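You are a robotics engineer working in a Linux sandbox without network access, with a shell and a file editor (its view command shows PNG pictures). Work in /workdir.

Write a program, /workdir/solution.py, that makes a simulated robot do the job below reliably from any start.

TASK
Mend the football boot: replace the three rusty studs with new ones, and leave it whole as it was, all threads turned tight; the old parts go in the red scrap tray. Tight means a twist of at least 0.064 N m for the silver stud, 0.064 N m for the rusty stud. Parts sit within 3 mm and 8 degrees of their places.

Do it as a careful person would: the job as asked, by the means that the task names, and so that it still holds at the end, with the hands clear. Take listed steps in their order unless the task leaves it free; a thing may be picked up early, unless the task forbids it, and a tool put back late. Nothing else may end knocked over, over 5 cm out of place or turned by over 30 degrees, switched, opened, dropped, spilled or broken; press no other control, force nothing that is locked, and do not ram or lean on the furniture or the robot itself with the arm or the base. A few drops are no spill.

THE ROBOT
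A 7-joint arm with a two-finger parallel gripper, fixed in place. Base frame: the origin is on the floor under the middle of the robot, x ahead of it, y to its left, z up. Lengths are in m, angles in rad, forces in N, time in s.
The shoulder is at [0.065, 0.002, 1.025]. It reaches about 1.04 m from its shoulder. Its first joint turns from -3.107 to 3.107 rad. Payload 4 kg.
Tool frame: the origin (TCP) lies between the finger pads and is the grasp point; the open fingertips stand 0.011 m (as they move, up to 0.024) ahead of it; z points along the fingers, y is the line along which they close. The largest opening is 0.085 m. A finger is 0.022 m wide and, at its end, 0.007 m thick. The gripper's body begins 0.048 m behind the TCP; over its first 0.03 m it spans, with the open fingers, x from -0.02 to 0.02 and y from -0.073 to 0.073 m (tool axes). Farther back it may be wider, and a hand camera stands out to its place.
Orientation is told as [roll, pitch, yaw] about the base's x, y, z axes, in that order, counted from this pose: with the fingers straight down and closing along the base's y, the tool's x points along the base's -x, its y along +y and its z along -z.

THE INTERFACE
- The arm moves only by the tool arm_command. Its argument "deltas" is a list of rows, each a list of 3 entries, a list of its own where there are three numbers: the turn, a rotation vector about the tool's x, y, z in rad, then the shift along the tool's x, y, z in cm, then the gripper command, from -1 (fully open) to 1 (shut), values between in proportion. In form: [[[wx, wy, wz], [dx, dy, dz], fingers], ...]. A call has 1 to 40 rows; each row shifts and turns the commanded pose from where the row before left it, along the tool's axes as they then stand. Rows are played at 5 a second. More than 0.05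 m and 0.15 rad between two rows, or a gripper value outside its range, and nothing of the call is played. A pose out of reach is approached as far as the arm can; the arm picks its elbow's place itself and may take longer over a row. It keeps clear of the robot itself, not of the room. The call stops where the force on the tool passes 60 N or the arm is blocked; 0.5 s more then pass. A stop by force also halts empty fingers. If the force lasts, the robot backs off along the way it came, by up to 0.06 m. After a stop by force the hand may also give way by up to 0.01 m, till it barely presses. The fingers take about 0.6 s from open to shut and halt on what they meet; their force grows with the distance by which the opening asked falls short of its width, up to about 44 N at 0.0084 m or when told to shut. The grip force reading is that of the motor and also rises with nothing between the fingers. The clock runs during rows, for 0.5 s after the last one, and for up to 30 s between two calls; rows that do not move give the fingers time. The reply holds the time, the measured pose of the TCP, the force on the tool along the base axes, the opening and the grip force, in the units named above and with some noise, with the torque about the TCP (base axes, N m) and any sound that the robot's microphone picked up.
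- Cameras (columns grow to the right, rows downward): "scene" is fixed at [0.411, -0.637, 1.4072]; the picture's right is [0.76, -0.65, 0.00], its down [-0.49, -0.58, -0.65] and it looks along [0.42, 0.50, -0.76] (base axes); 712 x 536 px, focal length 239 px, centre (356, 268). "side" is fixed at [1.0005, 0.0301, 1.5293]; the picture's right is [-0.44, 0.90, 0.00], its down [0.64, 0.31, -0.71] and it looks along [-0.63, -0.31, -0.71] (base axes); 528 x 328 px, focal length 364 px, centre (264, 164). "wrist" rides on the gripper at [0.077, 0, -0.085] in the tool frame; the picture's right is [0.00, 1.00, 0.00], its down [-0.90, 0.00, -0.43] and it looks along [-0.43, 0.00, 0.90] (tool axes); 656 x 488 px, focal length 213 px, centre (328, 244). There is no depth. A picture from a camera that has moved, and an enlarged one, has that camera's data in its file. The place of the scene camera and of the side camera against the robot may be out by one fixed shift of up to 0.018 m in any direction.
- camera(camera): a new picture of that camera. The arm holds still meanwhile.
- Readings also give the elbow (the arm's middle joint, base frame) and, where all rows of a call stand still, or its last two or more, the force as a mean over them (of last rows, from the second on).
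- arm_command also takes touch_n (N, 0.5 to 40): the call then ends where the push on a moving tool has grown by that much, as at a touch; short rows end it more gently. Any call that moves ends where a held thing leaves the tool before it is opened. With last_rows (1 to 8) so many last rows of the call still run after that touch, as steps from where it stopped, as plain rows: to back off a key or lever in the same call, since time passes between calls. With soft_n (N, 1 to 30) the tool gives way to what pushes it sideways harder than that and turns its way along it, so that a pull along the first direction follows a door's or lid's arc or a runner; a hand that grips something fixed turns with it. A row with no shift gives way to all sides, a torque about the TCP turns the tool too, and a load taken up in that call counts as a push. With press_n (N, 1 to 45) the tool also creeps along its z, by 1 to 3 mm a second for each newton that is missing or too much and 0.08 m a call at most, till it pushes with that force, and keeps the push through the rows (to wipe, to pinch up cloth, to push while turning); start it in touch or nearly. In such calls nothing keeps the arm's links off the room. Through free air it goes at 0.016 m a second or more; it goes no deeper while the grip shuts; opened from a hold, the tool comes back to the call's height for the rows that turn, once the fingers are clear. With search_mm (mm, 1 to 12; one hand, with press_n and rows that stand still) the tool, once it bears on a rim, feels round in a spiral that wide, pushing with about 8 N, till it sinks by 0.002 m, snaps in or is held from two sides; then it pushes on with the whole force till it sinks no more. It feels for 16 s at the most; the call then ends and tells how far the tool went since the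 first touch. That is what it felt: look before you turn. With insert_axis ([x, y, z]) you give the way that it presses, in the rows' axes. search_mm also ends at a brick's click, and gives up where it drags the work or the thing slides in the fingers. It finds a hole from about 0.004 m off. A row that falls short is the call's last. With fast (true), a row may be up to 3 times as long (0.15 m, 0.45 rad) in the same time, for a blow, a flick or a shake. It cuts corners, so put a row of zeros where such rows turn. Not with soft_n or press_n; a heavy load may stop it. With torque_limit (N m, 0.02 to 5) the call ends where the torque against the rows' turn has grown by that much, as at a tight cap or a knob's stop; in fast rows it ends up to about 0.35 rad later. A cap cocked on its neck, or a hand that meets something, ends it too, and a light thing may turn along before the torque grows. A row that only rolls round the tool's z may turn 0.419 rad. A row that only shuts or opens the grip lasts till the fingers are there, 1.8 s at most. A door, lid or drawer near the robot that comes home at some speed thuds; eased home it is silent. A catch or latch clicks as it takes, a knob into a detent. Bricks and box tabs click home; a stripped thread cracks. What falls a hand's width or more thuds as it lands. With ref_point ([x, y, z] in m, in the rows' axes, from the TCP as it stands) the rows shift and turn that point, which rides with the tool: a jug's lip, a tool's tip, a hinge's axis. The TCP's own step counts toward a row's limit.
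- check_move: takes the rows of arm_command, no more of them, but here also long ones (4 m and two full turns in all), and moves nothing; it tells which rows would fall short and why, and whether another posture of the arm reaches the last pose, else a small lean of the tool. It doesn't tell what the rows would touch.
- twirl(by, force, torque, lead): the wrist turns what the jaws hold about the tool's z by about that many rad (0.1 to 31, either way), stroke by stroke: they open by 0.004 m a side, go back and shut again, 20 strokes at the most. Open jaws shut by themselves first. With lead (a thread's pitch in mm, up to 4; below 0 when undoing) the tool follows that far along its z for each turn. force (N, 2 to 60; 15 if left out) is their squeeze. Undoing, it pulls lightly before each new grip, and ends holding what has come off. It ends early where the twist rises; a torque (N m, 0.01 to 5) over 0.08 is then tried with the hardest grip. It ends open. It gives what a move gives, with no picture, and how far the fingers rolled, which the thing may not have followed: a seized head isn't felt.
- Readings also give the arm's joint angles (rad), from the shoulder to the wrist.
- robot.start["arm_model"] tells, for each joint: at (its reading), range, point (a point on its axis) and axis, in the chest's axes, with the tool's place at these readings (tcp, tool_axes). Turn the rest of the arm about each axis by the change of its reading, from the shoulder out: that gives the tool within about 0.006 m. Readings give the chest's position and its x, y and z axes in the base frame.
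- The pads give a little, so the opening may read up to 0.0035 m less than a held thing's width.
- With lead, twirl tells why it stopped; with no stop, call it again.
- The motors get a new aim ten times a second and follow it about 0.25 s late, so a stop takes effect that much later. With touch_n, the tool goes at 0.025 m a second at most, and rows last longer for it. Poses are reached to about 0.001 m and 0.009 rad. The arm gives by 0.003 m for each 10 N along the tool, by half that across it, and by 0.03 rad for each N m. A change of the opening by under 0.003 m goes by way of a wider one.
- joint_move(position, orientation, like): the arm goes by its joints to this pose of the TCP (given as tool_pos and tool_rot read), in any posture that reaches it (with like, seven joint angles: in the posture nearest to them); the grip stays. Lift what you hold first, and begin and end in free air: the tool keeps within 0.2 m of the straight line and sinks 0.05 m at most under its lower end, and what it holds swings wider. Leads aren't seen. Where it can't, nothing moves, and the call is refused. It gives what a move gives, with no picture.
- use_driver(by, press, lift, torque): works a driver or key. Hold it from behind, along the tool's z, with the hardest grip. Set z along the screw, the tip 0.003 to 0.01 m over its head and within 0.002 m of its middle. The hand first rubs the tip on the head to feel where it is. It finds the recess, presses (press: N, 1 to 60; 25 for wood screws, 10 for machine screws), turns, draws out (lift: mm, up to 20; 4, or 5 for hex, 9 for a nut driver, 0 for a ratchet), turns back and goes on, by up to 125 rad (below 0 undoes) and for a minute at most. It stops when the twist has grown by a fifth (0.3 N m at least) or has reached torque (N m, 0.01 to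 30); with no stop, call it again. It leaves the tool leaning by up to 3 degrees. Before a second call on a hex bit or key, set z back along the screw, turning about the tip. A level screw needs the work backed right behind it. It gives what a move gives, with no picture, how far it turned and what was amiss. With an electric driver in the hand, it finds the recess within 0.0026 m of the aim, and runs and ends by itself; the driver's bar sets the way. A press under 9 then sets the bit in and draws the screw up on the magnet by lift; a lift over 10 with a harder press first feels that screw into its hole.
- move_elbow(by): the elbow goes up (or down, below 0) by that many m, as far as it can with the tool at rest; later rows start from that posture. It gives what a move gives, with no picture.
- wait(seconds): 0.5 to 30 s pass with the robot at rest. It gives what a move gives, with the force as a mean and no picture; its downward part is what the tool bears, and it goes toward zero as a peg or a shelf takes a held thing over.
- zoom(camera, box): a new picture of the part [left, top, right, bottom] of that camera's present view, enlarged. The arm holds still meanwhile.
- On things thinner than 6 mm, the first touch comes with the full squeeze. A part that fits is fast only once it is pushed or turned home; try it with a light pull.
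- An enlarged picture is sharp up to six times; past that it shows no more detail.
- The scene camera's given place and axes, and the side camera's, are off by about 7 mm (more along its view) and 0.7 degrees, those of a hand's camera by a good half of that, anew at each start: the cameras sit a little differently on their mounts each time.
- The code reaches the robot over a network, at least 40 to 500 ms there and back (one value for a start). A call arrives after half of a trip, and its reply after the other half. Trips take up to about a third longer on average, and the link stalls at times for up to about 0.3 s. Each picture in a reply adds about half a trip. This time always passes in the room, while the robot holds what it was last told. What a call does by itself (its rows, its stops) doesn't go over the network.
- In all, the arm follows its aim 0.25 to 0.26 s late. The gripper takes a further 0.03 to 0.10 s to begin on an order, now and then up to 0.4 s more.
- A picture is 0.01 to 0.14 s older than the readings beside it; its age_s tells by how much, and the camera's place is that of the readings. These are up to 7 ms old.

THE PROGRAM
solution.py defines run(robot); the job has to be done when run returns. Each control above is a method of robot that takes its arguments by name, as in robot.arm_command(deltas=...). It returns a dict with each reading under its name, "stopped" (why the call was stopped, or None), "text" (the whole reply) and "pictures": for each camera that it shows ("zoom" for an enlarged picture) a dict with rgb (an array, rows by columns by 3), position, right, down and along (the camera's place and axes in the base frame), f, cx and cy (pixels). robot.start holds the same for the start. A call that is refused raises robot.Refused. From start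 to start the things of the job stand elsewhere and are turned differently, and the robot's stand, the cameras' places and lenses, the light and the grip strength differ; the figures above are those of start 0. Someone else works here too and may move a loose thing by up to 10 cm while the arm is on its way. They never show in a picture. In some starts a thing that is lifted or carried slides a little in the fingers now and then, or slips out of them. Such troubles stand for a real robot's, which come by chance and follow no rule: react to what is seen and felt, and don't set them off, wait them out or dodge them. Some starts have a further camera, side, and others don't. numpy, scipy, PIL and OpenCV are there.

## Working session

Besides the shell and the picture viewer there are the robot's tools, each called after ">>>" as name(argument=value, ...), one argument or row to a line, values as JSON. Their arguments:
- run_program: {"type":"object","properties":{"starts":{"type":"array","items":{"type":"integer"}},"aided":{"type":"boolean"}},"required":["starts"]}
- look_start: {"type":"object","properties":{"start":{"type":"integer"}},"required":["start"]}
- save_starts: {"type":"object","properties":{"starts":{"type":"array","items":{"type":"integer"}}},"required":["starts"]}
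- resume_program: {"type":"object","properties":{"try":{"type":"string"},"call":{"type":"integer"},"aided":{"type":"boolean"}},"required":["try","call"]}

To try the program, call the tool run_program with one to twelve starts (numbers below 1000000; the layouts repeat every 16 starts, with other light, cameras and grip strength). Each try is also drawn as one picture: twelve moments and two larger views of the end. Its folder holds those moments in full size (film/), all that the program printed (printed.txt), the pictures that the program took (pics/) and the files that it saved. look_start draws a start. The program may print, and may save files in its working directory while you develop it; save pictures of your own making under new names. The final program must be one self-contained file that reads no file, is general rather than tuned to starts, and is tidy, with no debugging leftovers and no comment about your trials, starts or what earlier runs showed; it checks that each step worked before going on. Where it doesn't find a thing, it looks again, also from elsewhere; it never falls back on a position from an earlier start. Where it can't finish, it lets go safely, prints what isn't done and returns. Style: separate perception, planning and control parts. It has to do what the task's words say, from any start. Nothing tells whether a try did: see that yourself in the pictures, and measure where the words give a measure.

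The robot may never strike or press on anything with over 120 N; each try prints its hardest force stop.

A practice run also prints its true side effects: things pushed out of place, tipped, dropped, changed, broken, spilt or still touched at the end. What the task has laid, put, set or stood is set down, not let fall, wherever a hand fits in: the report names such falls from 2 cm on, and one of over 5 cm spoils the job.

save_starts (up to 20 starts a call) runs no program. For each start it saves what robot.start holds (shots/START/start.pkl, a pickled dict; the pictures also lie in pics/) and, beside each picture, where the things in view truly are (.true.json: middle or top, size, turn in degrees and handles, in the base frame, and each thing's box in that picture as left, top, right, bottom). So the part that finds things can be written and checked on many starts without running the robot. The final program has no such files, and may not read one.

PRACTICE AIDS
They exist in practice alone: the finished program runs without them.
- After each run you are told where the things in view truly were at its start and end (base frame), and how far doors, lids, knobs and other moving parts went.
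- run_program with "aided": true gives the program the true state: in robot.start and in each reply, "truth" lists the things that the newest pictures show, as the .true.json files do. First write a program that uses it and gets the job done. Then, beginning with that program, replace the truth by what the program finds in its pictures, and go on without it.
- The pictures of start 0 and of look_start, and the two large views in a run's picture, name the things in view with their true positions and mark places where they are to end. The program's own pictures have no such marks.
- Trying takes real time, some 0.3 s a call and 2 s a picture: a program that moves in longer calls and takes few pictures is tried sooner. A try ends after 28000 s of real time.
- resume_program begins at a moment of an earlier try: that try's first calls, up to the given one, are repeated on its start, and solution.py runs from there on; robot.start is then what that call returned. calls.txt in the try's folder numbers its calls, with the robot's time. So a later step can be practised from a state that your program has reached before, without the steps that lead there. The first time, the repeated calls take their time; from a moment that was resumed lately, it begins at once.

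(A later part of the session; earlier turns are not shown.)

View /workdir/runs/035_start146/film.png

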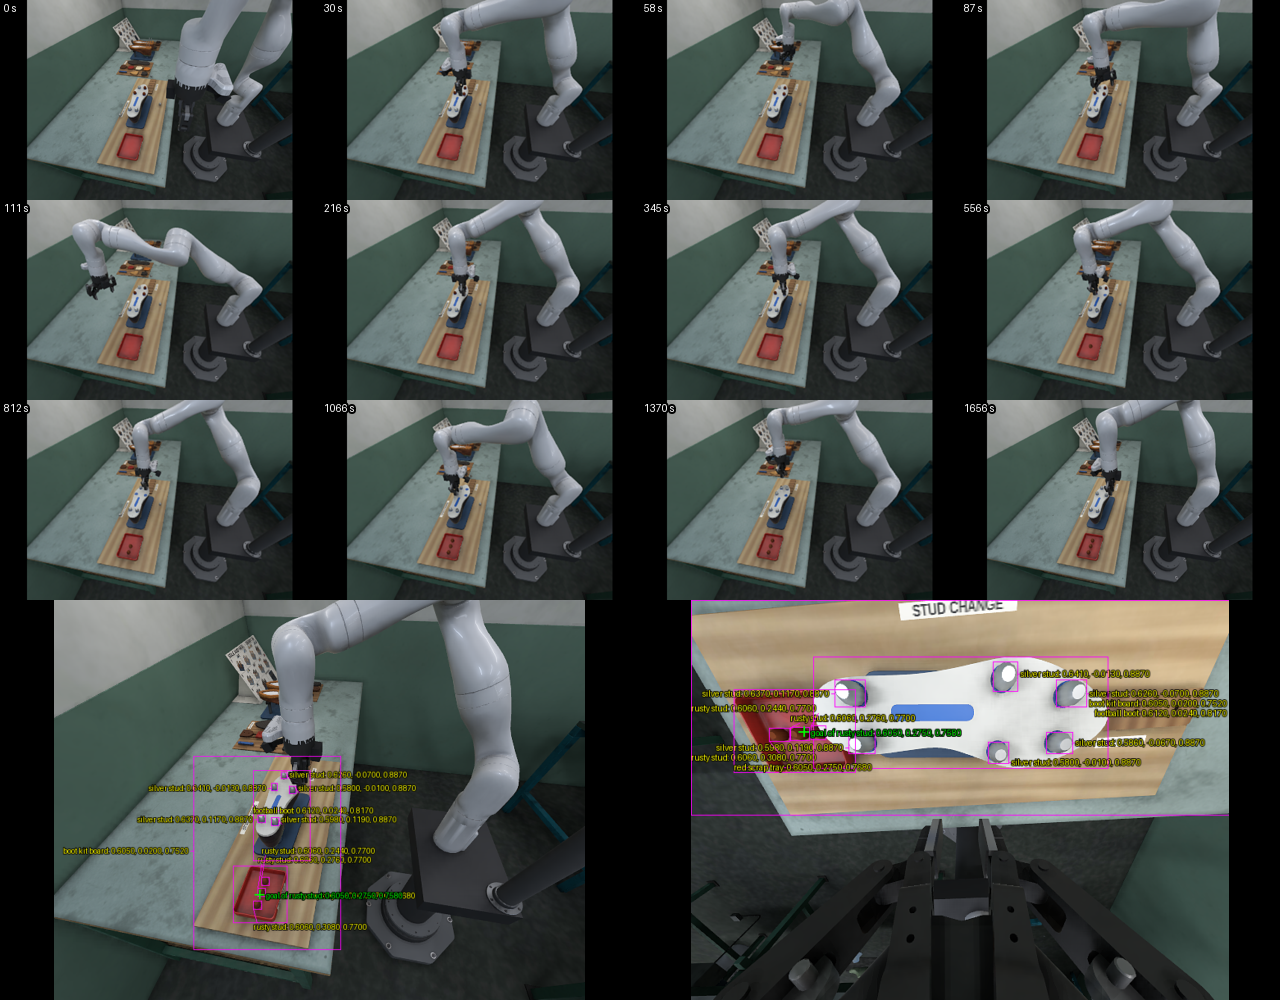

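View /workdir/runs/034_start153/film.png

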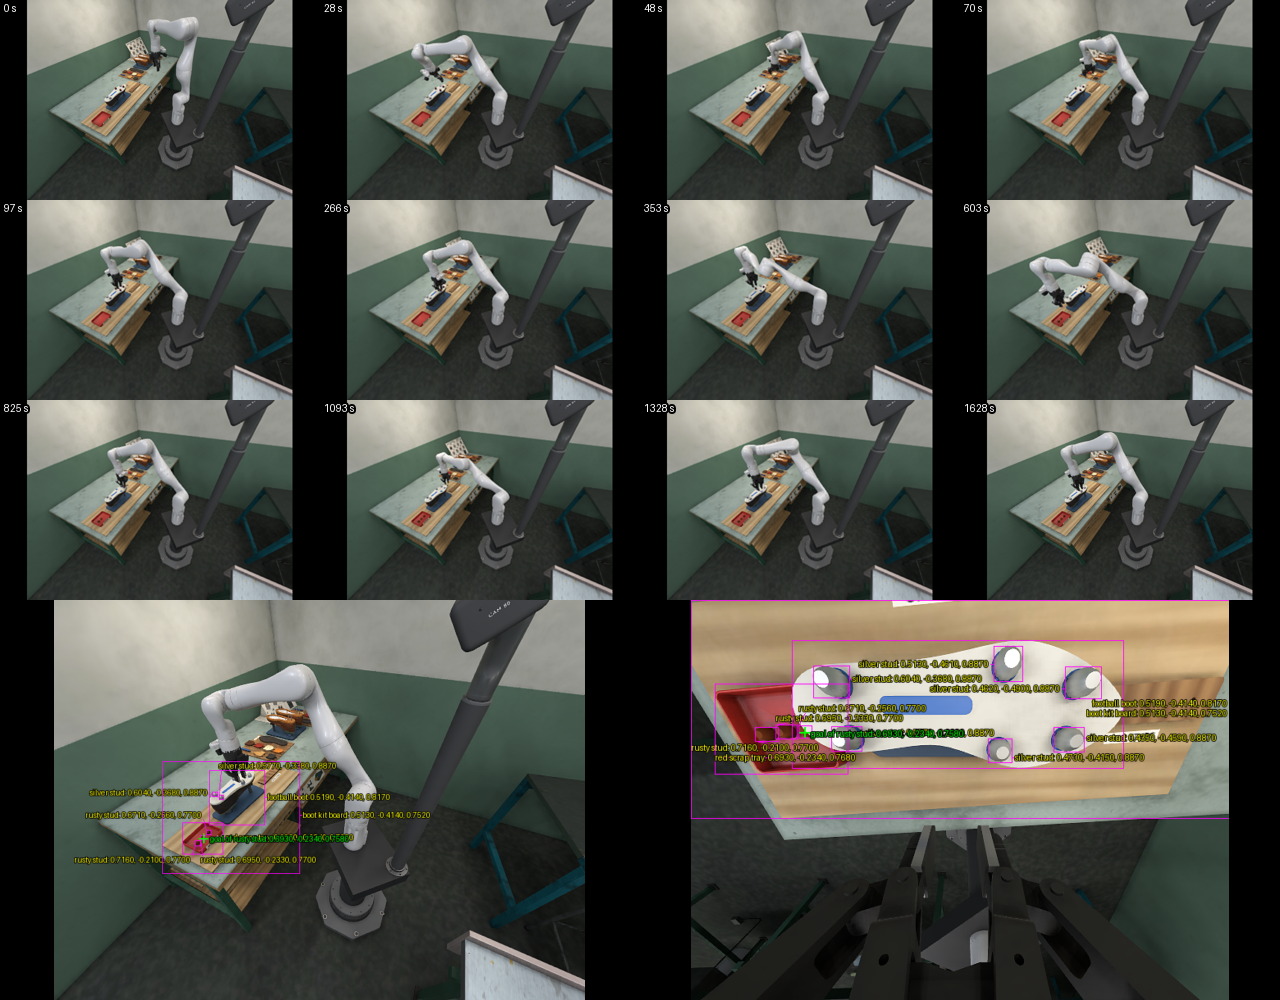

